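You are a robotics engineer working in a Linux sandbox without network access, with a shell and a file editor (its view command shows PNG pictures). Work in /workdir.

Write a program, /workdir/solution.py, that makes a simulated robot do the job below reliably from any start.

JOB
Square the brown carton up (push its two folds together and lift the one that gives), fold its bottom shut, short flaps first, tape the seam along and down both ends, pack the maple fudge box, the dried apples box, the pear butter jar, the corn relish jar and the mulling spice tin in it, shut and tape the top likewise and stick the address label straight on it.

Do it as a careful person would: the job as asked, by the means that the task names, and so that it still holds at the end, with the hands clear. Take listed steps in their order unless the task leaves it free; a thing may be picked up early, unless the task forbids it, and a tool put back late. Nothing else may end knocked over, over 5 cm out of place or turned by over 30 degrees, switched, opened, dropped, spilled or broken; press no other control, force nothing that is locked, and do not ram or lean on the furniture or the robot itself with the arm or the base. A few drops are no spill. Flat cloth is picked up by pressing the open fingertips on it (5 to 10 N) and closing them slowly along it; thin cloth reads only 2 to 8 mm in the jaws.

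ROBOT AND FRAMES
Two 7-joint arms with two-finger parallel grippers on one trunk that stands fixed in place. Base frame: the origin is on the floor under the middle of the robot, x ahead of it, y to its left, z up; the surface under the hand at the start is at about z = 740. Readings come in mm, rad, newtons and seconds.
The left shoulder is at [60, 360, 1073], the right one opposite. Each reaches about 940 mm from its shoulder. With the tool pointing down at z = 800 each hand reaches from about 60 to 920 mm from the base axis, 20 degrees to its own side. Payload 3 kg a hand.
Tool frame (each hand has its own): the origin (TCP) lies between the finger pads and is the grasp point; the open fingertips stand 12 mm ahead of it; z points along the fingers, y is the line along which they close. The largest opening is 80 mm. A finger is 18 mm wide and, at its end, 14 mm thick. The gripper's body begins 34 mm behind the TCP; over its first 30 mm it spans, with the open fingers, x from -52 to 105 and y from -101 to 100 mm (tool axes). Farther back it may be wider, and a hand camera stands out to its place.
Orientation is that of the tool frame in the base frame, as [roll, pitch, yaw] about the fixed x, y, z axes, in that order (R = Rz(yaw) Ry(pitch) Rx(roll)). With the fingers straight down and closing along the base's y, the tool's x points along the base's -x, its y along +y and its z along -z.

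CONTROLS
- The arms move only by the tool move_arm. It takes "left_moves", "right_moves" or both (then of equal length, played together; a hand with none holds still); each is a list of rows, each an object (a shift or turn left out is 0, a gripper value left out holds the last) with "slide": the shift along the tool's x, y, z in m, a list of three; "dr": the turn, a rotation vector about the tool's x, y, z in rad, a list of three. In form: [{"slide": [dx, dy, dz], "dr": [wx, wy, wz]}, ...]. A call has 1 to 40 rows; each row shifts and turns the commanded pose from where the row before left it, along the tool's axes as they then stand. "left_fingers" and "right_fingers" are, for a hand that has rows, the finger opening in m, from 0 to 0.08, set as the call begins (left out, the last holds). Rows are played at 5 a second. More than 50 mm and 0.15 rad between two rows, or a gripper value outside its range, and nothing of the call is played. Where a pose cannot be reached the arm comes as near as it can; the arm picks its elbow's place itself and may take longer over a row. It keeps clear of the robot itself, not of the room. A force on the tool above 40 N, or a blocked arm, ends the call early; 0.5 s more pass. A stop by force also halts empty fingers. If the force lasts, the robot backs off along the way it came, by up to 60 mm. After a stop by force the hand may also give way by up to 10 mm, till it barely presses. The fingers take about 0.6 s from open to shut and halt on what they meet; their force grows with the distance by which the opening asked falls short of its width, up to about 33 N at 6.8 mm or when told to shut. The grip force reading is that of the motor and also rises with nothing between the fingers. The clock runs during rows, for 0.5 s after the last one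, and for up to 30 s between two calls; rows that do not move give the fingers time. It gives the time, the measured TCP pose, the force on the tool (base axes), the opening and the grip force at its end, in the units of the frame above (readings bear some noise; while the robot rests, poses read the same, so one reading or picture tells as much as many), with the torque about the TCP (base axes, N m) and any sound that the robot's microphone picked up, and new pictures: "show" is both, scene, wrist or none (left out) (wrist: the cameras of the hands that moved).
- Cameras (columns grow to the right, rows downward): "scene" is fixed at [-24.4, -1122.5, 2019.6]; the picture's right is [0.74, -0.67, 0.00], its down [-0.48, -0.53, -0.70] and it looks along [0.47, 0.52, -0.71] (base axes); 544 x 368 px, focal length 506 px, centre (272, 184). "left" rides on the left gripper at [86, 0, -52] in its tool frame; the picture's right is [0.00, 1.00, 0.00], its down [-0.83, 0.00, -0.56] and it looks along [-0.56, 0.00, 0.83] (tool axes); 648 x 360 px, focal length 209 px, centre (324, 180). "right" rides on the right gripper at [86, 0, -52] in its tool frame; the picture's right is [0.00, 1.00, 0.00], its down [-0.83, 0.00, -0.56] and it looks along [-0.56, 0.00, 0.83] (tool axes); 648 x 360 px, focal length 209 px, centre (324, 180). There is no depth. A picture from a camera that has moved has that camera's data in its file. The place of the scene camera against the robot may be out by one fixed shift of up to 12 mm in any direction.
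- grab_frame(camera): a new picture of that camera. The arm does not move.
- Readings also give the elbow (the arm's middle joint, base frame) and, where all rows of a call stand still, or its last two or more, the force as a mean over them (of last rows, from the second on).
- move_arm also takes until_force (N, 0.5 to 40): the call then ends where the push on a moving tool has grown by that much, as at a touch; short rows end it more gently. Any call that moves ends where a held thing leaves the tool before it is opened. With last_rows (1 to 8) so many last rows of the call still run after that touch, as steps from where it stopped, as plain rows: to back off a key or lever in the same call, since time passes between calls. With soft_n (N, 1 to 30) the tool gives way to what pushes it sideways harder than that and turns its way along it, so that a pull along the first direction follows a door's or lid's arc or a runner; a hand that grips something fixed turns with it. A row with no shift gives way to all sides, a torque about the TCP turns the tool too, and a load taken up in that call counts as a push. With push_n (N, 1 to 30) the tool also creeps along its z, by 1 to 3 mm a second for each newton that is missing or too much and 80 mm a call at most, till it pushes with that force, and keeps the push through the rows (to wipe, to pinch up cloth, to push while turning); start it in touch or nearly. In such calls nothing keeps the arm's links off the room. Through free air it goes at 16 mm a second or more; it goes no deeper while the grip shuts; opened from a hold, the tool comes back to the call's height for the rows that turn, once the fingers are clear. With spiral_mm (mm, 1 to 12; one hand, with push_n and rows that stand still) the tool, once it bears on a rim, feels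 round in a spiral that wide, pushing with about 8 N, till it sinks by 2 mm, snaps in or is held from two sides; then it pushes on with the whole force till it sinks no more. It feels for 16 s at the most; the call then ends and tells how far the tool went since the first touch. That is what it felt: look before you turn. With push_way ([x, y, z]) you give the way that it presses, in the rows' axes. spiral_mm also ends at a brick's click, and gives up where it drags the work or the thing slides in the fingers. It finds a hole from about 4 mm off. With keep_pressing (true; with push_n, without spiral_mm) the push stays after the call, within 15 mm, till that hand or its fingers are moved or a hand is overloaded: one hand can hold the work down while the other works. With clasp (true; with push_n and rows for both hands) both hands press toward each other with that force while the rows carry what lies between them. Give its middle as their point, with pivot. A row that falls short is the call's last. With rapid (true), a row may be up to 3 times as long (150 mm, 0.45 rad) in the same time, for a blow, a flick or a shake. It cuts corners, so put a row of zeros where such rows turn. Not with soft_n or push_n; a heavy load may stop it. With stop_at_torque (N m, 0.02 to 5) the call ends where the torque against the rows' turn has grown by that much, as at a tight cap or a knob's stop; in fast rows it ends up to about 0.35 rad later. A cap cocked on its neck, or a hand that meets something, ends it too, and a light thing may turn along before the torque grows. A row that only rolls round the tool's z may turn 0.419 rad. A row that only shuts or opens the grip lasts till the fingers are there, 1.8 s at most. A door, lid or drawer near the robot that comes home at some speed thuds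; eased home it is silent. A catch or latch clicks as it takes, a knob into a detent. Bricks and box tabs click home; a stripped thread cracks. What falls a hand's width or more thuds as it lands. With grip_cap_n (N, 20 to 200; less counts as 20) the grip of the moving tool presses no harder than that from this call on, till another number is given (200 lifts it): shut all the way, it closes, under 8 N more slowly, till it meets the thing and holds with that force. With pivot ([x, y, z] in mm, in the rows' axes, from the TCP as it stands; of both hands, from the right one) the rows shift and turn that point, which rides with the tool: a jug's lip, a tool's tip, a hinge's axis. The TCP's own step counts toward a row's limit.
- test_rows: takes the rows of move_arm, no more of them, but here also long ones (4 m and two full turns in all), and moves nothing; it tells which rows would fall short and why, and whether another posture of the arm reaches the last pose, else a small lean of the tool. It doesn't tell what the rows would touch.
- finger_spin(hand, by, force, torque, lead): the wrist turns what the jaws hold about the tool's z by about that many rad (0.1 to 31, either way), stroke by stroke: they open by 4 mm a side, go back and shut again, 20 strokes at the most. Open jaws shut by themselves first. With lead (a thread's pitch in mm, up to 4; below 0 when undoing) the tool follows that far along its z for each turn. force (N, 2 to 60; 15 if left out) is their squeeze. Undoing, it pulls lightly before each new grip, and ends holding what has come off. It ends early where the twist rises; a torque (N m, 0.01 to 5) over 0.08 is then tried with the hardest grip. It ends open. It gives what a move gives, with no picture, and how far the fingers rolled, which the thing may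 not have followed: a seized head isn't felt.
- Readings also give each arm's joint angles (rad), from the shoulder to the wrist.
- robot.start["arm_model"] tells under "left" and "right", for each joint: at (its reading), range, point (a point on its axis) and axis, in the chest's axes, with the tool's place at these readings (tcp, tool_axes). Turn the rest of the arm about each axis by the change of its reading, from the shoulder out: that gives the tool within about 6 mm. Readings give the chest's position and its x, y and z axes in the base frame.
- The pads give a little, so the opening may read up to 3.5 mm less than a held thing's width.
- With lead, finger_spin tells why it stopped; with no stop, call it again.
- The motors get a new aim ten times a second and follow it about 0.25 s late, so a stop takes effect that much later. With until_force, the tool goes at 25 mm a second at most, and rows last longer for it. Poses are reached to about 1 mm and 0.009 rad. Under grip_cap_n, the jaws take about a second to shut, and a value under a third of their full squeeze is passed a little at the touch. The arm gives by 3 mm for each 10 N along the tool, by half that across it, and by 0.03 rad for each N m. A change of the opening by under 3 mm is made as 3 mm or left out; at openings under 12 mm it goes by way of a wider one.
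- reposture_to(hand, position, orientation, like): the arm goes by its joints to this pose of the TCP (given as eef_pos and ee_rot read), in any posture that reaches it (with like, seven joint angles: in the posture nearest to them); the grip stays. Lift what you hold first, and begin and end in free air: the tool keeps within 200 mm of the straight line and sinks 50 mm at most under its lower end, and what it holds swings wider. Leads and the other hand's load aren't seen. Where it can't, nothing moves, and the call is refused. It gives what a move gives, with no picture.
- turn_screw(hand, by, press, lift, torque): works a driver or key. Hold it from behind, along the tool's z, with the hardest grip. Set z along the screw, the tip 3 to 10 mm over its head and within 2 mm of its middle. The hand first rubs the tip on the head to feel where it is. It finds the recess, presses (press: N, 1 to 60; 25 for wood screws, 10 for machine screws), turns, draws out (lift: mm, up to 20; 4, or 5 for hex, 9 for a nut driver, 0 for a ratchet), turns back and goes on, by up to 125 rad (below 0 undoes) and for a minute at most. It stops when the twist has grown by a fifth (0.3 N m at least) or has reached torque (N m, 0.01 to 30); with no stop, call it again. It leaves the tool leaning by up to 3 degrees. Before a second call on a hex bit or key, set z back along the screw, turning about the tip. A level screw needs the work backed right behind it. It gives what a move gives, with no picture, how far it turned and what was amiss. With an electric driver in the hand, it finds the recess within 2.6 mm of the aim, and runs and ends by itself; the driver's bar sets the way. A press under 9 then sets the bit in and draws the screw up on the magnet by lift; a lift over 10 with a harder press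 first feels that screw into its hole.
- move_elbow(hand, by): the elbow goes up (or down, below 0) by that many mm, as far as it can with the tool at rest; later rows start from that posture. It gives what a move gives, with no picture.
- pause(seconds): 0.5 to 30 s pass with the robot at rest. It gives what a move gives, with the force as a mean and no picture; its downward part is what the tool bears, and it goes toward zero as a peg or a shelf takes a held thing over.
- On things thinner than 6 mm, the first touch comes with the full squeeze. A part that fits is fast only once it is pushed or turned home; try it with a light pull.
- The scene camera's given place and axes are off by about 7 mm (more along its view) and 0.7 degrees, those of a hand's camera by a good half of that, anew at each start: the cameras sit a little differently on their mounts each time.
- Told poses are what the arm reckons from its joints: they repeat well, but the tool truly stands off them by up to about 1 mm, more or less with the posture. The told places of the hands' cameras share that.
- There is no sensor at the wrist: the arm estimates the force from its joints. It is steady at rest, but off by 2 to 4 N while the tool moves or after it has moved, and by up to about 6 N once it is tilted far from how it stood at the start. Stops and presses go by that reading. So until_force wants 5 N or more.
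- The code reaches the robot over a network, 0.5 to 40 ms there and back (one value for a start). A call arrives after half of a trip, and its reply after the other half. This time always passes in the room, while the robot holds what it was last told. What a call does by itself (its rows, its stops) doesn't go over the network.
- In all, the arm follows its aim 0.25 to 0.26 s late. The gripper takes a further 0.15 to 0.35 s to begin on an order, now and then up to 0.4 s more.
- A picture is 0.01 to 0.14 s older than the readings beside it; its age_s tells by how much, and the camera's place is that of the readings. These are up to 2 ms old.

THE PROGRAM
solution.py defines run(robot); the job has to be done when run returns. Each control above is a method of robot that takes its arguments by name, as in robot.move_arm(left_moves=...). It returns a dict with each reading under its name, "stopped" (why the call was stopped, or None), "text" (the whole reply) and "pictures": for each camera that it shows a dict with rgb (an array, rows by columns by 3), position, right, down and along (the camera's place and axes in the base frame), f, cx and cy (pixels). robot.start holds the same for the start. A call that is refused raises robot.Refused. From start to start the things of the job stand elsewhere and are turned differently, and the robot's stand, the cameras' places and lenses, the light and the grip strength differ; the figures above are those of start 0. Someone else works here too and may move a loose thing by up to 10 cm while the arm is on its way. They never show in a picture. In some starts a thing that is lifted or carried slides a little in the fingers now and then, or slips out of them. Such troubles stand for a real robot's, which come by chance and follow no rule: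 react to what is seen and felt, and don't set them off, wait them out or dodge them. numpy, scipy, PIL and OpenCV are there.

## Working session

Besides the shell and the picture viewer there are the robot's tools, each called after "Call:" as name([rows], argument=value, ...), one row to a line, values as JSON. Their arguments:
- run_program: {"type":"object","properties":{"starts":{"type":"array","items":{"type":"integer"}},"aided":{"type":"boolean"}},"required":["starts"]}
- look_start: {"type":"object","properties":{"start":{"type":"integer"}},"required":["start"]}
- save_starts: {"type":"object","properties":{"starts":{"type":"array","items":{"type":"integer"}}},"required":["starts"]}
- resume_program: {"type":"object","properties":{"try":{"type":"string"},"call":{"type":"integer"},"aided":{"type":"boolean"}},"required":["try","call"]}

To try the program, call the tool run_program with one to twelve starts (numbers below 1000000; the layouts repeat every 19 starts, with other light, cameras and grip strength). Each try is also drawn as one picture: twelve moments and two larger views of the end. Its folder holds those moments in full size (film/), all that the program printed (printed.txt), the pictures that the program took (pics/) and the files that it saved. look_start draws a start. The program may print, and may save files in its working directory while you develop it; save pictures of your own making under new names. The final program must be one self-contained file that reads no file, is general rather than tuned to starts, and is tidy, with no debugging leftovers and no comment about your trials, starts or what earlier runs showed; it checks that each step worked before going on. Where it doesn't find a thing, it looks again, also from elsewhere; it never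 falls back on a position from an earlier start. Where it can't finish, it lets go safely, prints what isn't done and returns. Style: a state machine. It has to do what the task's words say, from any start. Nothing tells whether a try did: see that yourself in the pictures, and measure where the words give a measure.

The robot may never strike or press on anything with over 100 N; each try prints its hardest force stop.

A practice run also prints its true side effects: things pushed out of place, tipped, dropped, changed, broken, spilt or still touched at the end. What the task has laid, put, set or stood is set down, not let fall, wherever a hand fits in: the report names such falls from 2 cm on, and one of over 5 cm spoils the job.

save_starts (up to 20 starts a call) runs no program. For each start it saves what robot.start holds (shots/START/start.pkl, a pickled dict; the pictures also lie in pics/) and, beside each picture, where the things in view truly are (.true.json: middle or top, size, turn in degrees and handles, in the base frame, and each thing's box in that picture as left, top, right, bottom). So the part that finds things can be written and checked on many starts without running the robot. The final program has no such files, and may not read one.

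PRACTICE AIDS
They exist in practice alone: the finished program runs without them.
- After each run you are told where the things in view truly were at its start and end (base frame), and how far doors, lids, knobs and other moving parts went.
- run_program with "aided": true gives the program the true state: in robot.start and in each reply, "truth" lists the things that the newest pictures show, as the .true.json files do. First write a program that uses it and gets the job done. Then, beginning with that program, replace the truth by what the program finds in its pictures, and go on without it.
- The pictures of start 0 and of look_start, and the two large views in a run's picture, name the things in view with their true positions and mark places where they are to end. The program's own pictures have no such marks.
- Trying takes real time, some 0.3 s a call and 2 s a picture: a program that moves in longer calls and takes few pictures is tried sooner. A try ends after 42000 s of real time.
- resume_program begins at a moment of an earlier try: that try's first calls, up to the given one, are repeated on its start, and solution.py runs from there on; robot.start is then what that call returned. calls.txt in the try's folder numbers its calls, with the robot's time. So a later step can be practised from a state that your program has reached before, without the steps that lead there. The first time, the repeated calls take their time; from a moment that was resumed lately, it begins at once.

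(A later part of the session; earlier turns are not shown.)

```bash
cd /workdir; cat src/60_skills.py
```

```text
# ---------------------------------------------------------------- skills

# Where the two hands look at the table from: x, y, z, yaw and tilt.
STATIONS = [((620, 150, 1010, 0, 0), (620, -380, 1010, 0, 0)),
            ((700, 130, 960, -80, -20), (700, -480, 960, -80, -20)),
            ((620, -20, 960, 60, 5), (700, -450, 960, 80, 5)),
            ((600, 270, 940, -25, 0), (670, -600, 950, 0, 0)),
            ((640, 140, 930, -10, 10), (700, -230, 950, 25, 10))]
# Where the gun is turned between lying and hanging, and how it is taken to be towed.
GUN_READY = level(600, -560, TABLE + 35, -10)
GUN_TOWS = [Pose((x, 0, 29.5), down(yaw, pitch))
            for x, yaw, pitch in ((20, 0, 0), (-30, 0, 25), (0, 180, 0), (0, 180, 25))]


def other_hand(hand):
    return RIGHT if hand == LEFT else LEFT


def within(a, b, mm, degrees):
    distance, angle = a.gap(b)
    return distance <= mm and angle <= degrees


def require(condition, otherwise):
    if not condition:
        raise Trouble(otherwise)


class Skills:
    """What the robot knows of the table, and the moves that the steps of the job share."""

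    def __init__(self, robot):
        self.body = Body(robot)
        self.eyes = Eyes(self.body)
        self.layout = self.carton = None
        self.opened = 2.0
        self.held = {}
        self.gun_grip, self.gun_stowed = None, True

    @property
    def free_height(self):
        """A height of the TCP at which a hand passes over everything."""
        return TABLE + (self.carton.top + FLAP + 45 if self.carton else 140 + self.opened)

    def travel(self, poses, **options):
        self.body.travel(poses, self.free_height, **options)

    def stand_by(self, *hands):
        away = {hand: REST[hand] for hand in hands if not within(self.body.aim[hand], REST[hand], 15, 10)}
        if away:
            self.travel(away, fingers=dict.fromkeys(away, 80))
        for hand in away:
            self.body.rest(hand)

    def visit(self, station):
        """Takes both hands to a station and gives their shots."""
        poses = {hand: Pose((x, y, max(z, self.free_height)), down(yaw, tilt))
                 for hand, (x, y, z, yaw, tilt) in zip(HANDS, station)}
        self.travel(poses, fingers=dict.fromkeys(HANDS, 80))
        return [self.eyes.shoot(hand) for hand in HANDS]

    # ---- after a mishap

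    def let_go(self):
        """Puts back what the hands still hold and takes them clear of everything."""
        body = self.body
        body.settle(*HANDS)
        for hand, (good, _) in list(self.held.items()):
            if not self.holds(hand):
                del self.held[hand]
                self.note_fall(good, body.pose(hand).raised(TABLE).p)
        if self.gun_grip and body.width(RIGHT) < 15:
            self.layout.gun, self.gun_grip = level(*self.held_gun.at(100, 0, 0)[:2], TABLE, 0), None
        for hand in HANDS:
            if hand in self.held:
                self.put_back(hand)
            elif hand == RIGHT and self.gun_grip:
                self.return_gun()
            elif body.width(hand) < 8:
                body.grip(hand, 25)
            clear = body.aim[hand].ahead(-30)
            with contextlib.suppress(Trouble):
                body.go(hand, clear, clear.raised(max(clear.p[2], self.free_height + 60)), step=20)
            body.rest(hand)

    def note_fall(self, good, point):
        """A good that has slipped out lies in the carton, or any way up near a point."""
        good.frame, good.fallen = level(*point, good.frame.yaw), True
        if self.carton and self.carton.lower == SHUT:
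            x, y, _ = self.carton.frame.inv() @ point
            good.packed = abs(x) < HALF_LONG and abs(y) < HALF_WIDE - 10

    def look_round(self, stations):
        """Finds the carton and the goods anew."""
        views = [self.eyes.develop(shot) for station in stations for shot in self.visit(station)]
        if self.carton:
            self.see_carton(views)
            self.watch(dict.fromkeys(range(4), (-110, 93)))
        else:
            self.see_lying(views, np.arange(2, 100, 8), 110)
        for view in views:
            view.cover(self.carton_room())
        for good in self.layout.goods:
            if not good.packed and (good.fallen or not self.see_good(good, views, 20)):
                good.fallen = True
                require(self.see_good(good, views, 500), "the %s is not in sight" % good.name)

    # ---- the goods

    def carton_room(self):
        return self.carton.solids(self.carton.frame) if self.carton else flat_solids(self.layout.flat)

    def see_good(self, good, views, reach):
        """Finds a good near where it last stood; tells whether it did."""
        area, taken = self.layout.around(good.frame, reach), self.layout.obstacles(but=good)
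        shapes = [good.upright] + (good.upright.toppled() if good.fallen else [])
        _, frame, shape = max(((*find_good(views, shape, area, taken), shape) for shape in shapes),
                              key=lambda result: result[0])
        if frame:
            turned = 0 if shape.kind == "drum" else wrap(frame.yaw - good.frame.yaw, 180)
            good.shape, good.frame = shape, level(*frame.p, good.frame.yaw + turned)
        return frame is not None

    def come_over(self, hand, good, pose, opening):
        """Hovers over a good; gives the pose corrected for where it is, or None if it was moved."""
        planned, shape = good.frame, good.shape
        self.travel({hand: pose.raised(pose.p[2] + 50)}, fingers={hand: opening})
        require(self.see_good(good, self.eyes.look(hand), 110), "the %s is not where it was" % good.name)
        stayed = good.shape == shape and within(good.frame, planned, 7, 7)
        return good.frame @ planned.inv() @ pose if stayed else None

    def take(self, hand, good, grasp):
        """Closes a hand on a good; tells whether it did."""
        pose = self.come_over(hand, good, grasp_pose(good, good.frame, grasp), good.shape.width + SPARE_OPENING)
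        if pose is None:
            return False
        require(self.body.go(hand, pose.moved(EZ * 50), pose, step=10, until_force=12),
                "the fingers met something over the %s" % good.name)
        width = self.body.grip(hand, 0, grip_cap_n=20)
        if not -12 < width - good.shape.width < 4:
            self.body.grip(hand, good.shape.width + SPARE_OPENING)
            raise Trouble("the %s is not in the jaws" % good.name)
        self.held[hand] = good, pose
        return True

    def holds(self, hand):
        good, _ = self.held[hand]
        return self.body.width(hand) > good.shape.width - 12

    def load(self, hand):
        """The solids of the good that a hand carries."""
        good, taken_at = self.held[hand]
        return good.solids(self.body.pose(hand) @ taken_at.inv() @ good.frame)

    def release(self, hand, spare):
        good, _ = self.held[hand]
        require(self.holds(hand), "the %s has slipped out" % good.name)
        self.body.grip(hand, good.shape.width + spare, grip_cap_n=200)
        del self.held[hand]

    def set_down(self, hand, pose):
        """Lowers the held good from above a pose till it stands, lets go and rises."""
        self.body.go(hand, pose.moved(EZ * 20), step=15)
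        self.body.go(hand, pose.moved(-EZ * 2), step=3, until_force=7)
        self.release(hand, SPARE_OPENING)
        self.body.shift(hand, EZ * 65, step=15)

    def put_back(self, hand):
        _, taken_at = self.held[hand]
        self.travel({hand: taken_at.moved(EZ * 30)}, step=25)
        self.set_down(hand, taken_at)

    def park(self, good, hand, grasp, spot):
        if self.take(hand, good, grasp):
            start, goal = self.body.aim[hand], grasp_pose(good, spot, grasp._replace(yaw=spot.yaw, roll=0))
            lift = carry_height(good, start, goal, self.layout.obstacles(but=good) + self.carton_room())
            self.body.shift(hand, EZ * 25, step=8)
            self.body.travel({hand: goal.moved(EZ * lift)}, start.p[2] + lift, step=25)
            self.set_down(hand, goal)
            good.frame = spot
            require(self.see_good(good, self.eyes.look(hand), 50), "the %s is not where it was put" % good.name)

    def draw_out(self, good, hand, pose, shift):
        pose = self.come_over(hand, good, pose, 0)
        if pose:
            self.body.go(hand, pose.moved(EZ * 35), pose.moved(EZ * 4), step=10, until_force=12)
            self.body.go(hand, pose.moved(-EZ * 3), pose.moved(shift - EZ * 3), step=4)
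            self.body.shift(hand, EZ * 45, step=15)
            good.frame = good.frame.moved(shift / 2)
            require(self.see_good(good, self.eyes.look(hand), 80), "the %s is not where it was drawn" % good.name)

    def make_ready(self, goods):
        """Moves one of these goods toward a place from which it can be packed."""
        for plan, move in ((self.layout.parking_move, self.park), (self.layout.sliding_move, self.draw_out)):
            for good in goods:
                how = plan(good, self.carton_room())
                if how:
                    self.stand_by(other_hand(how[0]))
                    return move(good, *how)
        raise Trouble("there is no way to move the %s" % goods[0].name)

    # ---- the carton

    def see_lying(self, views, angles, reach=30):
        """Finds the lying carton and how far it stands open; tells whether it has stayed where it was."""
        before = self.layout.flat
        frame, opened, score = find_lying_carton(views, before, angles, reach)
        require(score > 0.25, "the lying carton is not where it was")
        self.layout.flat, self.opened = frame, opened
        return within(frame, before, 8, 4)

    def see_carton(self, views, flaps=None, skews=(0,)):
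        """Measures the standing carton; tells whether it has stayed where it was."""
        before, trial = self.carton.frame, copy.deepcopy(self.carton)
        require(trial.measure(views, 110, flaps or {}, skews) > 0.25, "the carton does not stand where it did")
        vars(self.carton).update(vars(trial))
        return within(self.carton.frame, before, 8, 4)

    def watch_pose(self, hand):
        """A pose from which a hand looks down at the carton over one of its corners."""
        carton, side = self.carton, 1 if hand == RIGHT else -1
        height = max(carton.top + 130, self.free_height - TABLE)
        return Pose(carton.frame.at(-130 * side, 120 * side, height), down(carton.frame.yaw - 131 + 90 * side))

    def beside(self):
        """A pose from which the right hand looks at the carton and leaves the room over it free."""
        carton = self.carton
        return Pose(carton.frame.at(-30, 270, self.free_height - TABLE), down(carton.inward(RIGHT_SIDE), 15))

    def watch(self, flaps=None, skews=(0,)):
        """Measures the carton from two opposite corners, and gives the views."""
        self.travel({hand: self.watch_pose(hand) for hand in HANDS}, fingers=dict.fromkeys(HANDS, 80))
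        views = self.eyes.look(*HANDS)
        self.see_carton(views, flaps, skews)
        return views

    def approach(self, hovers, fingers):
        """Brings hands to poses that go by the carton's place; tells whether it has stayed there."""
        self.travel(hovers, fingers=fingers)
        return self.see_carton(self.eyes.look(*HANDS))

    def on_flap(self, side, angle, radius, tilt, along=0.0, edge=None):
        """The pose with the fingertips on the outer face of an upper flap, were it at this angle."""
        if edge is None:
            edge = np.interp(angle + tilt - 90, (-8, 8), (-9, 9))
        return tips_at(self.carton.on_flap(side, angle, radius, along), down(self.carton.inward(side), tilt), edge)

    def on_top(self, side, x, y, height, tilt=0.0):
        """The pose with the fingertips over the shut top, the hand leaning toward a side."""
        return tips_at(self.carton.over(x, y, height), down(self.carton.inward(side), tilt), edge=9 if tilt else 0)

    def carry_by_flap(self, side, goal):
        """Pinches an upright flap with the right hand and takes the carton to a goal."""
        carton, body = self.carton, self.body

        def pinch(radius):
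            angle = carton.upper[side]
            return Pose(carton.on_flap(side, angle, radius, face=0), down(carton.inward(side) + 90))

        self.stand_by(LEFT)
        if self.approach({RIGHT: pinch(110)}, {RIGHT: 40}):
            require(body.go(RIGHT, pinch(110), pinch(60), step=10, until_force=10), "the fingers met the flap's edge")
            require(2 < body.grip(RIGHT, 0) < 6, "the flap is not in the jaws")
            start = body.aim[RIGHT]
            end = goal @ carton.frame.inv() @ start
            body.go(RIGHT, start.moved(EZ * 3), end.moved(EZ * 3), end, step=10, swing=4)
            carton.frame = goal
            body.grip(RIGHT, 40)
            body.shift(RIGHT, EZ * 60, step=20)
            self.watch()

    def draw_along(self, hand, goal):
        """Draws the carton to a goal with a hand that presses on its top."""
        self.body.go(hand, goal @ self.carton.frame.inv() @ self.body.aim[hand], step=8, swing=3)
        self.carton.frame = goal

    def see_label(self, views):
        """Finds the label on its feeder; tells whether it has stayed where it was."""
        before = self.layout.label
        frame = find_label(views, self.layout.around(before @ Pose(EX * LABEL_LONG / 2), 110))
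        require(frame, "the label is not on its feeder")
        self.layout.label = frame
        return within(frame, before, 8, 4)

    # ---- the tape gun

    @property
    def held_gun(self):
        return self.body.pose(RIGHT) @ self.gun_grip.inv()

    def hand_reaches(self, pose):
        return self.body.reaches(RIGHT, pose) and self.body.reaches(RIGHT, pose.raised(835))

    def see_gun(self, views):
        """Finds the gun near where it last lay; tells whether it has stayed there."""
        before = self.layout.gun
        frame, score = fit(gun_solids(), before, views, 110, 15)
        if score < 0.5:
            frame = find_gun(views, self.layout.around(before, 300))
        require(frame, "the tape gun is not where it was")
        self.layout.gun, stayed = frame, within(frame, before, 8, 4)
        if self.gun_stowed and not stayed:
            self.layout.gun_home = frame
        return stayed

    def look_at_gun(self):
        """Looks at the gun from above, with the hand no farther out than it easily reaches."""
        shoulder = self.body.chain[RIGHT].points[1]
        way = (self.layout.gun.at(60, 0, 0) - shoulder) * (1, 1, 0)
        pose = Pose(shoulder + unit(way) * min(np.linalg.norm(way), 720), down(yaw_of(way), 10)).raised(930)
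        self.body.travel({RIGHT: pose}, 835, fingers={RIGHT: 50})
        self.see_gun(self.eyes.look(RIGHT))

    def close_on_gun(self, grip):
        """Closes the right hand on the gun's handle; gives False if the gun was moved meanwhile."""
        body = self.body
        body.travel({RIGHT: (self.layout.gun @ grip).raised(835)}, 835, fingers={RIGHT: 50})
        if not self.see_gun(self.eyes.look(RIGHT)):
            return False
        pose, self.gun_stowed = self.layout.gun @ grip, False
        require(body.go(RIGHT, pose.raised(835), pose.moved(EZ * 8), step=10, until_force=12),
                "the fingers met the tape gun")
        body.go(RIGHT, pose, step=3)
        require(abs(body.grip(RIGHT, 0, grip_cap_n=200) - 22) < 3, "the tape gun is not in the jaws")
        return True

    def lift_gun(self):
        """Tells whether the right hand has lifted the gun."""
        if not self.close_on_gun(GUN_GRIP):
            return False
        self.gun_grip = GUN_GRIP
        self.body.shift(RIGHT, EZ * 22, step=5)
        return True

    def open_from_gun(self):
        self.body.grip(RIGHT, 50)
        self.body.go(RIGHT, self.body.aim[RIGHT].raised(835), step=20)

    def tow_gun(self, goal):
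        """Takes the gun's handle with the fingertips and slides it over the table toward a goal."""
        start = self.layout.gun
        for share, grip in itertools.product((1, 0.5, 0.25), GUN_TOWS):
            end = start.toward(goal, share)
            if self.hand_reaches(start @ grip) and self.hand_reaches(end @ grip):
                if self.close_on_gun(grip):
                    self.body.go(RIGHT, end @ grip, step=8, swing=3)
                    self.layout.gun = end
                    self.open_from_gun()
                return
        raise Trouble("the tape gun lies out of reach")

    def gun_place(self):
        """The place nearest to the gun's own at which the hand can take it up or lay it down."""
        way = unit((self.body.chain[RIGHT].points[1] - self.layout.gun_home.p) * (1, 1, 0))
        places = (self.layout.gun_home.moved(way * mm) for mm in range(0, 400, 8))
        return next((place for place in places if self.hand_reaches((place @ GUN_GRIP).moved(-way * 6))),
                    GUN_READY.raised(TABLE))

    def swing_gun(self, goal):
        """Turns the gun between lying and hanging, low over the table."""
        poses = [self.body.aim[RIGHT].toward(goal, share) for share in np.linspace(0.1, 1, 10)]
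        lows = [min(part.corners[:, 2].min() for part in gun_solids(pose @ self.gun_grip.inv())) for pose in poses]
        self.body.go(RIGHT, *(pose.moved(EZ * max(0, TABLE + 35 - low)) for pose, low in zip(poses, lows)),
                     step=24, swing=4)

    def return_gun(self):
        """Takes the gun off the carton and round its right side, and lays it down."""
        body, place = self.body, self.gun_place()
        if self.held_gun.R[2, 2] < 0.9:
            x, y, _ = self.carton.frame.inv() @ self.held_gun @ ROLLER
            seam, across, _ = self.carton.frame.R.T
            if y < 100:
                away = np.sign(x) * 35 if abs(x) > HALF_LONG + 8 else 0
                body.shift(RIGHT, seam * away + EZ * 12, step=6)
                clear = self.roller_pose(x + away, 30, 0)
                body.go(RIGHT, clear, clear.moved(across * 150), step=20, swing=4)
            self.swing_gun(GUN_READY @ self.gun_grip)
        pose = place @ self.gun_grip
        body.go(RIGHT, body.aim[RIGHT].raised(pose.p[2] + 35), pose.moved(EZ * 20), step=15, swing=4)
        body.settle(RIGHT)
        body.go(RIGHT, pose.moved(EZ * 10), pose, step=3, until_force=12)
        require(body.width(RIGHT) > 15, "the tape gun has slipped out")
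        self.layout.gun, self.gun_grip = place, None
        self.open_from_gun()

    def roller_pose(self, x, height, lean):
        """The pose that has the gun's roller at a point along the seam, the gun leaning forward."""
        seam = self.carton.frame.R[:, 0]
        s, c = sin_cos(lean)
        R = axes(np.cross(EZ, seam), -EZ * c - seam * s)
        return Pose(self.carton.over(x, 0, height) - R @ ROLLER, R) @ self.gun_grip

    def roll(self, *points, step=4.0, swing=3.0):
        self.body.go(RIGHT, *(self.roller_pose(*point) for point in points), step=step, swing=swing)

    def roller_lag(self):
        """How far the roller stays behind its aim, along the seam and upward."""
        roller = self.gun_grip.inv() @ ROLLER
        return (self.carton.frame.R.T @ (self.body.aim[RIGHT] @ roller - self.body.pose(RIGHT) @ roller))[[0, 2]]

    def bear_on(self, point, lean, way, lag):
        """Advances the roller till it lags behind its aim; gives the aim that presses by this lag."""
        point, way = vec(*point), vec(*way)
        for _ in range(16):
            self.roll((*point, lean), step=3)
            behind = self.roller_lag() @ way
            if behind > 0.6 * lag:
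                return point + way * (lag - behind)
            point = point + way * 3
        raise Trouble("the roller does not meet the carton")
```

```bash
cd /workdir; sed -n 1,330p src/70_job.py
```

```text
# ---------------------------------------------------------------- the job

ENDS = {LEFT: NEAR_END, RIGHT: FAR_END}
SIDES = {LEFT: LEFT_SIDE, RIGHT: RIGHT_SIDE}
STEPS = ("square the carton up", "fold the bottom shut", "tape the bottom", "pack the goods",
         "fold the top shut", "tape the top", "stick the label on")
PATIENCE = 5
LABEL_Y = -28.0
# How far the gun's roller lags behind its aim when it presses firmly.
WALL_LAG, TOP_LAG = 9.0, 3.3


def nip(frame, along, height, pitch=40.0):
    """The pose with the fingertips at the edge of a sheet that runs along the x of a frame."""
    s, c = sin_cos(pitch)
    return tips_at(frame.at(along, 0, height), axes(frame.R[:, 0] * c - EZ * s, frame.R[:, 1]))


def clasp(frame, height, rolled, dip, gap):
    """The poses of two hands whose fingertips are a gap away from the long walls."""
    across = frame.R[:, 1]
    reach = HALF_WIDE + BOARD + gap + 9 * abs(sin_cos(dip)[0])
    return {hand: tips_at(frame.at(0, side * reach, height),
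                          turn(across, -rolled) @ down(yaw_of(-side * across), 90 - dip))
            for hand, side in ((LEFT, -1), (RIGHT, 1))}


class Job(Skills):
    """The state machine: each state does one step, checks it and gives the name of the next."""

    def __init__(self, robot):
        super().__init__(robot)
        self.state = self.resume = "survey"
        self.troubles = collections.Counter()
        self.visits = collections.Counter()
        self.done = set()
        self.shots, self.tools = [], []

    def step(self):
        """Runs one state. After a mishap the job goes on at the state that resume names."""
        state = self.state
        self.visits[state] += 1
        if state != "recover":
            self.resume = state
        try:
            require(self.visits[state] <= 30, "the step does not come to an end")
            self.state = getattr(self, state)()
        except (Trouble, self.body.robot.Refused) as trouble:
            print("%s: %s" % (state.replace("_", " "), trouble))
            self.troubles[state] += 1
            self.state = "recover" if self.troubles[state] <= PATIENCE else "give_up"

    def recover(self):
        """Gets the hands free and looks where everything is now, from other places if it has to."""
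        self.let_go()
        if self.layout:
            self.look_round([STATIONS[(k - self.troubles["recover"]) % len(STATIONS)] for k in range(3)])
        return self.resume

    def give_up(self):
        with contextlib.suppress(Trouble, self.body.robot.Refused):
            self.let_go()
        print("Not done: " + "; ".join(step for step in STEPS if step not in self.done))

    # ---- making room

    def survey(self):
        """Looks at the table, from one more place each time, and plans where the work is done."""
        seen = len(self.shots) // 2
        for station in STATIONS[seen:max(3, seen + 1)]:
            self.shots += self.visit(station)
            self.tools += [(self.body.pose(hand), self.body.width(hand)) for hand in HANDS]
        require(self.eyes.calibrate(self.shots, self.tools), "the cameras do not see the finger pads")
        views = [self.eyes.develop(shot) for shot in self.shots]
        front, left = find_table_edges(views)
        area = front, 950, -500, left
        label, flat = find_label(views, area), find_flat_carton(views, area)
        gun = find_gun(views, (front, 950, -900, -300))
        require(label and flat and gun, "the label, the carton or the tape gun is not in sight")
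        taken, goods = feeder_solids(label) + gun_solids(gun), the_goods()
        for good in goods:
            _, good.frame = find_good(views, good.shape, area, taken)
            require(good.frame, "the %s is not in sight" % good.name)
            taken += good.solids()
        self.layout = Layout(self.body, (front, left), label, gun, flat, goods)
        self.shots = []
        return "clear"

    def clear(self):
        """Moves one good out of the way, till all stand where they can be packed from."""
        goods = [good for good in self.layout.goods if not self.layout.is_ready(good)]
        if not goods:
            return "drag"
        self.make_ready(sorted(goods, key=lambda good: -good.frame.p[1]))
        return "clear"

    def drag(self):
        """Draws the flat carton to where its near flaps stand out over the table's edge."""
        layout, body = self.layout, self.body

        def palm(frame, height):
            return tips_at(frame.at(110, 0, height), down(frame.yaw + 90))

        self.stand_by(LEFT)
        self.travel({RIGHT: palm(layout.flat, 160)}, fingers={RIGHT: 80})
        self.see_lying(self.eyes.look(RIGHT), [self.opened], 110)
        off = layout.flat_site.inv() @ layout.flat
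        if abs(off.p[0]) < 12 and abs(off.p[1]) < 5 and abs(off.yaw) < 3:
            return "square" if self.opened < 14 else "stand"
        body.go(RIGHT, palm(layout.flat, 70 + self.opened))
        if self.see_lying(self.eyes.look(RIGHT), [self.opened], 110):
            require(body.go(RIGHT, palm(layout.flat, 22), step=10, until_force=20), "the fingers met something")
            body.go(RIGHT, palm(layout.flat, 5), step=4)
            path = drag_path(layout.flat, layout.flat_site, layout.obstacles())
            body.go(RIGHT, *(palm(frame, 5) for frame in path), step=12, swing=3)
            layout.flat = layout.flat_site
            body.go(RIGHT, palm(layout.flat, 50), step=15)
        return "drag"

    # ---- squaring up

    def at_fold(self, hand, x, height, tilt=0.0):
        """The pose with the fingertips against a fold of the lying carton."""
        flat = self.layout.flat
        return tips_at(flat.at(x, 0, height), down(flat.yaw + (180 if hand == RIGHT else 0), tilt), edge=-9)

    def lifting_fold(self, opened, inward=0.0):
        """The pose that has the right fold raised by an angle."""
        s, c = sin_cos(opened)
        radius = np.interp(opened, (80, 100), (150, 140))
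        lower = np.interp(opened, (80, 100), (7, -3))
        return self.at_fold(RIGHT, HALF_LONG - inward + radius * c + BOARD * s, radius * s - lower)

    def square(self):
        """Pushes the two folds together and lifts the right one, which gives."""
        body = self.body

        def push(keys, **options):
            return body.follow({LEFT: [self.at_fold(LEFT, *left) for left, _ in keys],
                                RIGHT: [self.at_fold(RIGHT, *right) for _, right in keys]}, **options)

        def arc(angles):
            tilts = [min(28, angle / 2) for angle in angles]
            inward = np.interp(angles, (18, 30, 45), (12, 7, 5))
            body.follow({LEFT: [self.at_fold(LEFT, -110, 1 + 9 * tilt / 28, tilt) for tilt in tilts],
                         RIGHT: [self.lifting_fold(*key) for key in zip(angles, inward)]}, step=12, swing=4)

        self.resume = "clear"
        self.travel({LEFT: self.at_fold(LEFT, -122, 70), RIGHT: self.at_fold(RIGHT, 272, 70)},
                    fingers=dict.fromkeys(HANDS, 60))
        if not self.see_lying(self.eyes.look(*HANDS), [self.opened], 110):
            return "drag"
        require(push([((-122, 70), (272, 70)), ((-120, 6), (270, 6))], step=10, until_force=12),
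                "the fingers met something beside the carton")
        push([((-112, 3, -1), (260, 2, 2)), ((-108, -2, -1), (254, 2, 2)), ((-108, -2, -1), (224, 2, 2))], step=2)
        require(body.force(RIGHT) @ self.layout.flat.R[:, 0] > 12, "the folds are not between the hands")
        push([((-108, 0.3 * tilt - 2, tilt), (224, height, -tilt)) for height, tilt in
              ((2, 0), (6, 0), (10, 1), (15, 2), (20, 3), (25, 4), (30, 6), (40, 9))], step=2, swing=1)
        arc(np.arange(21, 76, 3))
        arc(np.arange(72, 23, -3))
        push([((-125, 12, 10), (262, 58, 0)), ((-135, 140, 0), (280, 140, 0))], step=15)
        self.see_lying(self.eyes.look(*HANDS), np.arange(2, 50, 6))
        require(self.opened > 14, "the carton has not opened")
        return "stand"

    def stand(self):
        """Holds the carton by a flap, bends it past square so that it stays open, and stands it up."""
        layout, body = self.layout, self.body

        def pinch(inside):
            flat = layout.flat
            return Pose(flat.at(35, inside - LONG_HINGE - FLAP, 2), axes(flat.R[:, 1], -flat.R[:, 0]))

        self.resume = "clear"
        self.travel({LEFT: self.at_fold(LEFT, -135, 160), RIGHT: self.at_fold(RIGHT, 280, 140)})
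        body.go(LEFT, pinch(-60).raised(900), pinch(-45), opening=28)
        body.settle(LEFT)
        self.see_lying(self.eyes.look(*HANDS), self.opened + np.array([-4, 0, 4]))
        require(pinch(10 + TIP).p[0] < layout.front - 2, "the flap does not stand out over the table's edge")
        require(body.go(LEFT, pinch(-25), pinch(10), step=8, until_force=10), "the fingers met the flap's edge")
        require(2 < body.grip(LEFT, 0) < 6, "the flap is not in the jaws")
        outward = layout.flat.R[:, 0]
        first = self.lifting_fold(self.opened).moved(outward * 15)
        body.go(RIGHT, first.moved(outward * 15 + EZ * 60), first, step=20, opening=60)
        angles = [*np.arange(self.opened, 135, 5), *np.arange(135, 64, -5)]
        body.go(RIGHT, *map(self.lifting_fold, angles), step=15)
        body.go(RIGHT, body.aim[RIGHT].moved(outward * 50), body.aim[RIGHT].moved(outward * 130 + EZ * 80))
        self.see_lying(self.eyes.look(RIGHT), np.arange(45, 100, 6))
        require(self.opened > 60, "the carton does not stay open")
        self.stand_by(RIGHT)

        grip, hinge = body.aim[LEFT], -outward
        body.shift(LEFT, EZ * 80, step=12)
        body.go(LEFT, *(Pose(grip.p + shift, turn(hinge, angle) @ grip.R)
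                        for shift, angle in (((16, 30, 208), 45), ((36, 50, 288), 90))), step=15, swing=4)
        site = level(*layout.work_site.p, FIRST_YAW)

        def hanging(height, lean):
            return Pose(site.at(-17, 74, height), turn(site.R[:, 0], lean) @ down(FIRST_YAW + 178))

        body.go(LEFT, hanging(285, 3), step=15, swing=5)
        require(body.width(LEFT) > 2, "the carton has slipped out")
        self.carton, self.resume = Carton(site, self.opened), "bottom_short"
        body.go(LEFT, hanging(258, 3), hanging(251, 0), step=4, until_force=8)
        body.grip(LEFT, 30)
        body.go(LEFT, hanging(330, 0))
        return "bottom_short"

    # ---- shutting

    def bottom_short(self):
        """Pushes both short flaps down at once, which also brings the carton square."""
        carton, body = self.carton, self.body

        def pushing(inside, height, tilt=55):
            return {hand: tips_at(carton.on_flap(end, 0, height, face=0) + heading(carton.inward(end)) * inside,
                                  down(carton.inward(end), tilt), inset=8) for hand, end in ENDS.items()}

        self.watch(skews=range(-4, 5))
        if not self.approach(pushing(-60, 110, 20), dict.fromkeys(HANDS, 40)):
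            return "bottom_short"
        body.together([pushing(-60, 110, 20), pushing(-40, 55)], step=20)
        body.together([pushing(*key) for key in ((-10, 55), (10, 53), (22, 46), (24, 30), (24, 15), (24, 0))], step=8)
        body.together([pushing(24, 30), pushing(-30, 70), pushing(-60, 130, 20)], step=20)
        carton.skew, carton.upper = 88, [0, 55, 0, 55]
        self.watch(dict.fromkeys(ENDS.values(), (0, 90)), range(-2, 3))
        require(min(carton.upper[end] for end in ENDS.values()) > 40, "a short flap has not stayed down")
        require(abs(carton.skew - 90) < 8, "the carton is not square")
        self.done.add("square the carton up")
        return "turn"

    def turn(self):
        """Turns the carton so that its seam points at the robot."""
        if within(self.carton.frame, self.layout.work_site, 14, 5):
            return "long_flaps"
        self.carry_by_flap(RIGHT_SIDE, self.layout.work_site)
        return "turn"

    def long_flaps(self):
        """Folds the long flaps over the short ones, and leaves the left hand on them."""
        carton, body = self.carton, self.body

        def over_short_flaps(height):
            return self.on_top(LEFT_SIDE, 0, -42, height)

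        def right_flap(keys):
            return [self.on_flap(RIGHT_SIDE, *key, -28, 9 if key[0] > -40 else None) for key in keys]

        def left_flap(keys):
            return [self.on_flap(LEFT_SIDE, *key, 20) for key in keys]

        def hook(angle, radius):
            finger = carton.frame.R[:, 1] * (40 + np.clip(angle / 3, 0, 4))
            return tips_at(carton.on_flap(LEFT_SIDE, angle, radius, 62) + finger,
                           down(carton.inward(NEAR_END), 28), edge=9)

        if not self.approach({LEFT: over_short_flaps(110), RIGHT: right_flap([(-50, 170, 40)])[0]},
                             {LEFT: 80, RIGHT: 70}):
            return "long_flaps"
        if carton.upper[RIGHT_SIDE] < -15:
            keys = [(-95, 120, 55), (-98, 58, 60), (-75, 56, 62), (-50, 58, 68), (-25, 54, 74), (0, 62, 78)]
        else:
            keys = [(-30, 100, 65), (-22, 72, 78), (0, 68, 78)]
        keys += [(15, 62, 78), (30, 57, 78), (45, 53, 78), (62, 49, 82), (78, 45, 86), (94, 42, 89)]
        body.go(RIGHT, *right_flap(keys[:2]), step=30)
        if carton.upper[LEFT_SIDE] < 20:
            body.go(LEFT, over_short_flaps(110), over_short_flaps(55), step=30)
            body.go(LEFT, over_short_flaps(-7), step=8)
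        body.go(RIGHT, *right_flap(keys[2:]), step=6)
        body.go(LEFT, over_short_flaps(120), step=20)
        if carton.upper[LEFT_SIDE] < -15:
            body.go(LEFT, *left_flap([(-40, 170, 20), (-95, 120, 50), (-98, 58, 55)]), step=30)
            body.go(LEFT, *left_flap([(angle, 56, 55) for angle in (-75, -50, -25, 0, 25)] + [(50, 52, 55)]), step=8)
            body.go(LEFT, *left_flap([(0, 80, 50), (-10, 130, 30)]), step=30)
        body.go(LEFT, hook(-8, 125), hook(-20, 66), step=30)
        body.go(LEFT, *(hook(*key) for key in ((0, 64), (20, 60), (45, 52), (70, 44), (92, 40))), step=6)
        across = carton.frame.R[:, 1]
        body.go(RIGHT, *(body.aim[RIGHT].moved(EZ * 8 + across * out) for out in (3, 73)), step=30)
        body.shift(LEFT, EZ * -7, step=4)
        carton.upper = list(SHUT)
        if not within(carton.frame, self.layout.work_site, 25, 8):
            body.shift(RIGHT, across * 100)
            self.draw_along(LEFT, self.layout.work_site)
        body.travel({RIGHT: self.watch_pose(RIGHT)}, TABLE + carton.top + 100, fingers={RIGHT: 80})
        self.see_carton(self.eyes.look(*HANDS), dict.fromkeys(SIDES.values(), (-30, 93)))
        require(min(carton.upper) > 78, "a long flap is not down")
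        carton.upper = list(SHUT)
        self.done.add("fold the %s shut" % carton.upper_end)
        self.stand_by(RIGHT)
        return "fetch_gun"

    # ---- taping

    def fetch_gun(self):
        """Lifts the tape gun, after towing it nearer if it lies out of reach."""
        self.resume = "long_flaps"
        self.look_at_gun()
        if not self.hand_reaches(self.layout.gun @ GUN_GRIP):
            self.tow_gun(self.gun_place())
        elif self.lift_gun():
            return "tape"
        return "fetch_gun"

    def tape(self):
        """Runs the tape up the far end, along the seam and down the near end, and cuts it."""
        carton, body = self.carton, self.body
        seam, across, _ = carton.frame.R.T
        self.resume = "long_flaps"
        body.go(RIGHT, GUN_READY @ self.gun_grip, step=15, swing=4)
        self.swing_gun(self.roller_pose(-150, -48, -22).moved(across * 130))
        self.roll((-140, -52, -22), step=20)
        body.settle(RIGHT)

        far, _ = self.bear_on((-124, -52), -22, (1, 0), WALL_LAG)
        for height in range(2, 46, 4):
            self.roll((far, height, -22))
            if self.roller_lag()[0] < 0.4 * WALL_LAG:
                break
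        self.roll((far + 4, height + 6, -18), (far + 10, height + 6, -10))
        _, high = self.bear_on((far + 10, height), -10, (0, -1), TOP_LAG)
        slid = high + TOP_LAG - ROLLER_RADIUS
        self.gun_grip = self.gun_grip.moved(-EX * slid)
        far, high = far - WALL_LAG + 0.37 * slid, high - slid
        self.roll((far + 115, high, -10), step=5)

        body.shift(LEFT, EZ * 35 + seam * 20, step=8)
        body.settle(LEFT)
        body.shift(LEFT, seam * 20 - across * 140, opening=20)
```

```bash
cd /workdir; sed -n 330,570p src/70_job.py; cat src/dbg.py
```

```text
        body.shift(LEFT, seam * 20 - across * 140, opening=20)
        body.go(LEFT, *(self.on_top(LEFT_SIDE, 30, *key, 55) for key in ((-110, 40), (-62, 12))), step=30)
        body.go(LEFT, self.on_top(LEFT_SIDE, 30, -62, -7, 55), step=4)

        near = far + 2 * (HALF_LONG + BOARD + ROLLER_RADIUS)
        for back, lean in ((80, 0), (55, 8), (35, 14), (18, 20)):
            self.roll((near - back, high, lean))
            high += 0.6 * (-self.roller_lag()[1] - TOP_LAG)
        self.roll((near - 6, high, 30), (near + 4, 2, 40), (near + 6, -8, 50), (near + 4, -12, 55))
        near, _ = self.bear_on((near - 2, -12), 55, (-1, 0), 0.7 * WALL_LAG)
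        self.roll((near, -56, 55))
        for lean in (44, 39, 35, 31, 27):
            self.roll((near + (44 - lean) * 0.3, -56, lean), swing=2)
            if body.heard("snap"):
                return "stow_gun"
        raise Trouble("the tape has not been cut")

    def stow_gun(self):
        """Brings the tape gun back to its place."""
        layout = self.layout
        if self.gun_grip:
            self.return_gun()
        self.look_at_gun()
        if within(layout.gun, layout.gun_home, 20, 6):
            self.gun_stowed = True
            return "check_tape"
        if within(layout.gun, layout.gun_home, 150, 40) or not self.hand_reaches(layout.gun @ GUN_GRIP):
            self.tow_gun(layout.gun_home)
        else:
            self.lift_gun()
        return "stow_gun"

    def check_tape(self):
        """Takes the hand off the flaps, and looks whether the tape holds them and reaches down both ends."""
        carton = self.carton
        self.body.go(LEFT, self.body.aim[LEFT].ahead(-30), step=8)
        self.stand_by(*HANDS)
        views = self.watch(dict.fromkeys(SIDES.values(), (0, 93)))
        self.resume = "long_flaps"
        require(min(carton.upper[side] for side in SIDES.values()) > 78, "the tape does not hold the flaps")
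        carton.upper = list(SHUT)
        require(min(carton.tape_shown(views)) > 0.65, "a stretch of tape is missing")
        self.done.add("tape the " + carton.upper_end)
        return "label" if carton.lower == SHUT else "flip"

    # ---- packing

    def flip(self):
        """Takes the carton between the fingertips of both hands and rolls it over."""
        carton, body = self.carton, self.body
        low, dip, squeeze = 104.0, 16.0, -4.0
        high = carton.top - BOARD / 2 - low
        if not self.approach(clasp(carton.frame, 250, 0, 55, 70), dict.fromkeys(HANDS, 80)):
            return "flip"
        start, goal = carton.frame, self.layout.work_site
        body.together([clasp(start, 190, 0, 35, 45), clasp(start, low + 30, 0, dip + 4, 20),
                       clasp(start, low, 0, dip, 12)], step=15)
        body.settle(*HANDS)
        body.together([clasp(start, low, 0, dip, squeeze)], step=4)
        body.together([clasp(start, low + 40, 0, dip, squeeze)], step=6)
        body.together([clasp(start.toward(goal, min(1, rolled / 60)),
                             np.interp(rolled, (0, 40, 100, 180), (low + 40, 190, 180, high + 40)),
                             rolled, np.interp(rolled, (0, 90), (dip, -dip)), squeeze)
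                       for rolled in range(10, 181, 10)], step=12, swing=4)
        body.together([clasp(goal, high, 180, -dip, squeeze)], step=6)
        body.together([clasp(goal, high, 180, -dip, 10)], step=4)
        carton.frame, carton.skew, carton.upper, carton.lower = goal, 180 - carton.skew, list(STRAIGHT), SHUT
        self.resume = "fold_out"
        body.together([clasp(goal, 150, 180, -25, 50), clasp(goal, 300, 180, -55, 110)])
        self.stand_by(*HANDS)
        self.watch(skews=range(-2, 3))
        return "fold_out"

    def fold_out(self):
        """Bends the long flaps outward, so that a hand fits into the carton."""
        carton, body = self.carton, self.body

        def spreading(angle, radius):
            edge = np.interp(angle, (-100, -50), (-9, 9))
            return {hand: tips_at(carton.on_flap(side, angle, radius, face=-1), down(carton.inward(side), 15), edge)
                    for hand, side in SIDES.items()}

        if not self.approach(spreading(6, 115), dict.fromkeys(HANDS, 60)):
            return "fold_out"
        body.together([spreading(6, 115), spreading(8, 60)], step=15)
        body.together([spreading(*key) for key in ((0, 60), (-20, 58), (-45, 55), (-70, 52), (-90, 50),
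                                                   (-105, 48), (-120, 46), (-135, 45), (-155, 45))], step=6)
        body.together([spreading(*key) for key in ((-120, 50), (-90, 55), (-60, 70), (-50, 130))], step=10)
        carton.upper = [-78, 0, -78, 0]
        self.watch(dict.fromkeys(SIDES.values(), (-110, 10)))
        require(max(carton.upper[side] for side in SIDES.values()) < -62, "a long flap has not stayed out")
        return "pack"

    def pack(self):
        """Puts the next good into the carton."""
        carton, body = self.carton, self.body
        good = next((good for good in self.layout.goods if not good.packed), None)
        if good is None:
            self.done.add("pack the goods")
            return "top_short"
        if not within(carton.frame, self.layout.work_site, 25, 8):
            self.carry_by_flap(FAR_END, self.layout.work_site)
            return "pack"
        grasp = self.layout.packing_grasp(good, self.carton_room())
        if grasp is None:
            self.make_ready([good])
            return "pack"
        self.travel({RIGHT: self.beside()}, fingers={RIGHT: 80})
        if not self.take(LEFT, good, grasp):
            return "pack"
        x, y, pitch = SLOTS[good.name]
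        facing = FAR_END if x > 0 else NEAR_END
        lowest = 82 + abs(pitch) / 4
        entry = carton.on_flap(LEFT_SIDE, carton.upper[LEFT_SIDE], FLAP)[2] - TABLE + 12 + good.shape.height

        def carried(x, y, height):
            pose = grasp_pose(good, carton.frame @ Pose((x, y, 0)), grasp._replace(yaw=carton.inward(facing)))
            return pose.raised(TABLE + height)

        def over_slot(height):
            outward = np.interp(height, (lowest, lowest + 14), (0, 6)) if y < 0 else 0
            return carried(x, y - outward, height)

        from_x, from_y, _ = carton.frame.inv() @ good.frame.p
        body.shift(LEFT, EZ * 25, step=8)
        body.travel({LEFT: carried((from_x + x) / 2 if from_y < -150 else from_x, min(from_y, -150), entry)},
                    TABLE + entry, step=30)
        body.go(LEFT, carried(x, -135, entry), over_slot(entry), step=30)
        require(self.see_carton(self.eyes.look(*HANDS, hidden=self.load(LEFT))), "the carton has been moved")
        body.go(LEFT, over_slot(entry), step=20)
        body.settle(LEFT)
        require(body.go(LEFT, over_slot(lowest + 26), step=5, until_force=8), "the %s does not go in" % good.name)
        body.go(LEFT, over_slot(lowest + 14), over_slot(lowest), step=3, until_force=15)
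        self.release(LEFT, 4)
        good.packed = True
        body.go(LEFT, body.aim[LEFT].raised(TABLE + 125), step=10)
        body.go(LEFT, body.aim[LEFT].raised(self.free_height))
        return "pack"

    def top_short(self):
        """Folds the short flaps down from above, so far that they stay low."""
        carton, body = self.carton, self.body

        def pushing(angle, radius):
            return {LEFT: self.on_flap(NEAR_END, angle, radius, 12),
                    RIGHT: self.on_flap(FAR_END, angle, radius, np.interp(angle, (-15, 20), (-4, 4)))}

        self.watch(dict.fromkeys(SIDES.values(), (-110, -40)))
        if not self.approach(pushing(-10, 115), dict.fromkeys(HANDS, 50)):
            return "top_short"
        body.together([pushing(-10, 115), pushing(-14, 60)], step=15)
        body.together([pushing(*key) for key in ((0, 58), (20, 56), (45, 50), (70, 42), (90, 34),
                                                 (105, 30), (120, 30))], step=6)
        body.together([pushing(*key) for key in ((90, 28), (40, 40), (-10, 80), (-15, 130))], step=15)
        carton.upper[FAR_END] = carton.upper[NEAR_END] = 55
        self.watch(dict.fromkeys(ENDS.values(), (0, 90)))
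        require(min(carton.upper[end] for end in ENDS.values()) > 35, "a short flap has not stayed down")
        return "long_flaps"

    # ---- the label

    def label(self):
        """Peels the label off its feeder and lays it on the carton, along the seam."""
        layout, carton, body = self.layout, self.carton, self.body
        lane = [part for key in ((-8, LABEL_HIGH + 18), (11, LABEL_HIGH))
                for part in hand_solids(20, nip(layout.label, *key))]
        if clearance(lane, self.carton_room()) < 10:
            return "shift_carton"
        self.travel({LEFT: nip(layout.label, -50, LABEL_HIGH + 90, 45), RIGHT: self.beside()},
                    fingers={LEFT: 80, RIGHT: 80})
        if not self.see_label(self.eyes.look(*HANDS)):
            return "label"
        sheet = layout.label.moved(EZ * LABEL_HIGH)
        body.go(LEFT, nip(sheet, -20, 45), step=20, opening=20)
        body.go(LEFT, nip(sheet, -8, 18), nip(sheet, 11, 0), step=5)
        body.grip(LEFT, 0)
        peeled = [nip(sheet, 23 + run - (11 + run) / 2, (11 + run) * 0.866) for run in (30, 60, 95)]
        body.go(LEFT, *peeled, nip(sheet, 40, 130), step=4)
        self.see_carton(self.eyes.look(RIGHT))
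        place = carton.frame @ level(LABEL_LONG / 2, LABEL_Y, carton.top, 180)
        body.go(LEFT, nip(sheet, 40, 160), nip(place, 42, 120), step=20, swing=4)
        body.settle(LEFT)
        body.go(LEFT, *(nip(place, *key) for key in ((42, 70), (38, 60), (28, 45), (20, 28), (15, 18))), step=4)
        body.grip(LEFT, 8)
        self.resume = "wipe"
        body.go(LEFT, nip(place, -10, 20), step=4)
        body.go(LEFT, nip(place, -40, 60), step=8)
        body.go(LEFT, self.on_top(NEAR_END, 70, LABEL_Y, 70, 30))
        return "wipe"

    def shift_carton(self):
        """Draws the shut carton out of the way of the hand that takes the label."""
        carton, body, layout = self.carton, self.body, self.layout
        lane = hand_solids(20, nip(layout.label, -8, LABEL_HIGH + 18))
        sites = [level(layout.front + 110, y, TABLE, 180) for y in range(-100, -400, -15)]
        self.stand_by(LEFT)
        if self.approach({RIGHT: self.on_top(NEAR_END, 0, 0, 70)}, {RIGHT: 80}):
            body.go(RIGHT, self.on_top(NEAR_END, 0, 0, 8), step=20)
            body.go(RIGHT, self.on_top(NEAR_END, 0, 0, -6), step=4)
            self.draw_along(RIGHT, max(sites, key=lambda site: clearance(lane, carton.solids(site), 35.0)))
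            body.shift(RIGHT, EZ * 65, step=15)
            self.watch()
        return "label"

    def wipe(self):
        """Holds the carton, presses the label down from its middle to both ends, and checks how it lies."""
        carton, body = self.carton, self.body

        def finger(x, height):
            return self.on_top(NEAR_END, x, LABEL_Y, height, 30)

        def holding(height):
            return self.on_top(RIGHT_SIDE, 0, 66, height, 65)

        body.travel({LEFT: finger(0, 30), RIGHT: holding(15)}, TABLE + carton.top + 80, fingers={LEFT: 0, RIGHT: 60})
        body.go(RIGHT, holding(-6), step=4)
        for opening in (0, 26, 48):
            body.grip(LEFT, opening)
            for end in (-1, 1):
                body.go(LEFT, finger(0, 8), finger(0, -3), finger(end * 60, -3), step=5)
                body.go(LEFT, finger(end * 60, 14), finger(0, 14), step=20)
        body.together([{LEFT: finger(0, 80), RIGHT: holding(60)}], step=15)
        sheet = carton.find_label(self.watch())
        self.resume = "label"
        require(sheet, "the label is not on the carton")
        if abs(sheet.yaw) > 5:
            print("The label is %.0f degrees askew." % abs(sheet.yaw))
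        self.done.add("stick the label on")
        return "finish"

    def finish(self):
        self.stand_by(*HANDS)


def run(robot):
    job = Job(robot)
    while job.state:
        job.step()


# ---------------------------------------------------------------- debugging
import io, pickle, base64, zlib, time, traceback
np.set_printoptions(precision=1, suppress=True, linewidth=200)
CHECKPOINT, STOP_AT, HOOK = None, (), None
TRUTH, NOW, RECORDS = {}, {}, []
def log(*a):
    with open("log.txt", "a") as f: print(*a, file=f)
def short(n):
    w = n.split()[2:]
    return ("k" if w[0] == "back" else w[0][0]) + w[1][0]
class Spy:
    def __init__(s, robot, n=0):
        s.robot, s.n, s.start, s.Refused, s.t, s.last = robot, n, robot.start, robot.Refused, 0, ""
    def __getattr__(s, name):
        def call(**k):
            try: r = getattr(s.robot, name)(**k)
            finally: s.n += 1
            s.t = r.get("time_s", s.t)
            if name == "grab_frame":
                if s.last != name: NOW.clear()
                for t in r.get("truth", []): TRUTH[t["name"]] = NOW[t["name"]] = t
                r["pictures"][k["camera"]]["n"] = s.n
            else:
                out = "  #%d t=%.0f" % (s.n, s.t) + (" repose" if name == "reposture_to" else "")
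                for h in HANDS:
                    if h + "_moves" in k or k.get("hand") == h:
                        p = np.array(r[h + "_eef_pos"])
                        out += " %s%s e%s F%s w%.1f" % (h[0].upper(), np.round(p).astype(int), p - s.body.aim[h].p, np.array(r[h + "_contact_force"]), r[h + "_width"])
                known = ("time_s", "left_", "right_", "chest", "left joints", "right joints", "stops so far")
                log(out, " | ".join(l for l in r["text"].split("\n") if not l.startswith(known))[:260])
            s.last = name
            return r
        return call
class Packer(pickle.Pickler):
    def persistent_id(s, o):
        if isinstance(o, Spy): return "SPY"
        if isinstance(o, type) and o.__name__ in globals() and o.__module__ == Pose.__module__: return o.__name__
def pack_obj(o):
    f = io.BytesIO(); Packer(f).dump(o); return zlib.compress(f.getvalue())
def unpack_obj(b, spy=None):
    u = pickle.Unpickler(io.BytesIO(zlib.decompress(b))); u.persistent_load = lambda k: spy if k == "SPY" else globals()[k]
    return u.load()
_develop = Eyes.develop
def develop(s, shot):
    v = _develop(s, shot); v.meta = (shot[1].get("n"), shot[0], v.frame, s.gain[shot[0]], np.packbits(v.free)); return v
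Eyes.develop = develop
def flaps_now():
    return " ".join(sorted("%s%d" % (short(n), t["now"]) for n, t in NOW.items() if "now" in t and n.startswith("brown carton") and t["now"] != 0))
def off(name, frame, key="centre"):
    t = NOW.get(name)
    return "-" if not t else "%s yaw%+.0f tilt%d" % (frame.inv() @ vec(*(t[key][0] if key == "handles" else t[key])), wrap(t["yaw"] - frame.yaw, 180), t["tilt"])
SCORE = [0]
_fit = fit
def fit(*a, **k):
    r = _fit(*a, **k); SCORE[0] = r[1]; return r
def spy_on(name, tell):
    inner = getattr(Skills, name)
    def outer(s, *a, **k):
        views = next(x for x in a if isinstance(x, list) and isinstance(x[0], View)); t0 = time.process_time()
        rec = dict(kind=name, state=s.state, views=[v.meta for v in views], args=copy.deepcopy([x for x in a if x is not views]), carton=copy.deepcopy(s.carton), flat=s.layout.flat, gun=s.layout.gun, truth=dict(NOW))
        RECORDS.append(rec)
        try:
            r = inner(s, *a, **k); return r
        finally:
            rec["after"] = copy.deepcopy(s.carton)
            log(" >#%d %s %s sc%.2f %.1fs" % (s.body.robot.n, name, tell(s, *a), SCORE[0], time.process_time() - t0))
    setattr(Skills, name, outer)
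spy_on("see_good", lambda s, g, *a: "%s %s %s true %s" % (g.name[:5], g.shape[:4] if g.fallen else "", g.frame.p[:2], off(g.name, g.frame)))
for _n in ("see_lying",): spy_on(_n, lambda s, *a: "%s %.1f op%d true %s %s" % (s.layout.flat.p[:2], s.layout.flat.yaw, s.opened, off("brown carton", s.layout.flat), flaps_now()))
spy_on("see_gun", lambda s, *a: "%s %.1f true %s" % (s.layout.gun.p[:2], s.layout.gun.yaw, off("red tape gun", s.layout.gun, "handles")))
spy_on("see_carton", lambda s, *a: "%s %.1f sk%d %s true %s %s" % (s.carton.frame.p[:2], s.carton.frame.yaw, s.carton.skew, np.array(s.carton.upper, int), off("brown carton", s.carton.frame), flaps_now()))
spy_on("see_label", lambda s, *a: "%s %.1f true %s" % (s.layout.label.p[:2], s.layout.label.yaw, off("address label", s.layout.label)))
def tell_on(cls, name, tell):
    inner = getattr(cls, name)
    def outer(s, *a, **k):
        r = inner(s, *a, **k); log(" >", name, tell(s, r, *a)); return r
    setattr(cls, name, outer)
tell_on(Carton, "tape_shown", lambda s, r, *a: np.array(r) * 100)
tell_on(Carton, "find_label", lambda s, r, *a: r and "%s %.1f true %s" % (r.p, r.yaw, off("address label", s.frame)))
tell_on(Skills, "roll", lambda s, r, *a: "%s lag %s" % (np.array(a[-1]), s.roller_lag()))
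def run(robot):
    if CHECKPOINT:
        spy = Spy(robot, CHECKPOINT[0]); job = unpack_obj(base64.b64decode(CHECKPOINT[1]), spy)
    else:
        spy = Spy(robot); job = Job(spy)
    spy.body = job.body
    if HOOK: HOOK(job)
    while job.state and job.state not in STOP_AT:
        state = job.state; t0 = time.time()
        log("== %s #%d t=%.0f" % (state, spy.n, spy.t))
        try: job.step()
        except Exception: print(traceback.format_exc()[-900:]); job.state = None
        if state == "survey" and job.layout:
            L = job.layout; NOW.update(TRUTH)
            log(" > edges", L.front, L.left, "sites", L.flat_site.p[:2], L.work_site.p[:2], "label", off("address label", L.label), "flat", off("brown carton", L.flat), "gun", off("red tape gun", L.gun, "handles"), *[off(g.name, g.frame)[:12] for g in L.goods])
        if job.state:
            job.body.state = {k: v for k, v in job.body.state.items() if k not in ("pictures", "truth")}
            open("ck_%d_%s.bin" % (spy.n, job.state), "wb").write(pack_obj(job))
        open("seen.bin", "wb").write(pack_obj(RECORDS))
        log("   (%.0f s)" % (time.time() - t0))
    print("ended #%d t=%.0f" % (spy.n, spy.t))
```

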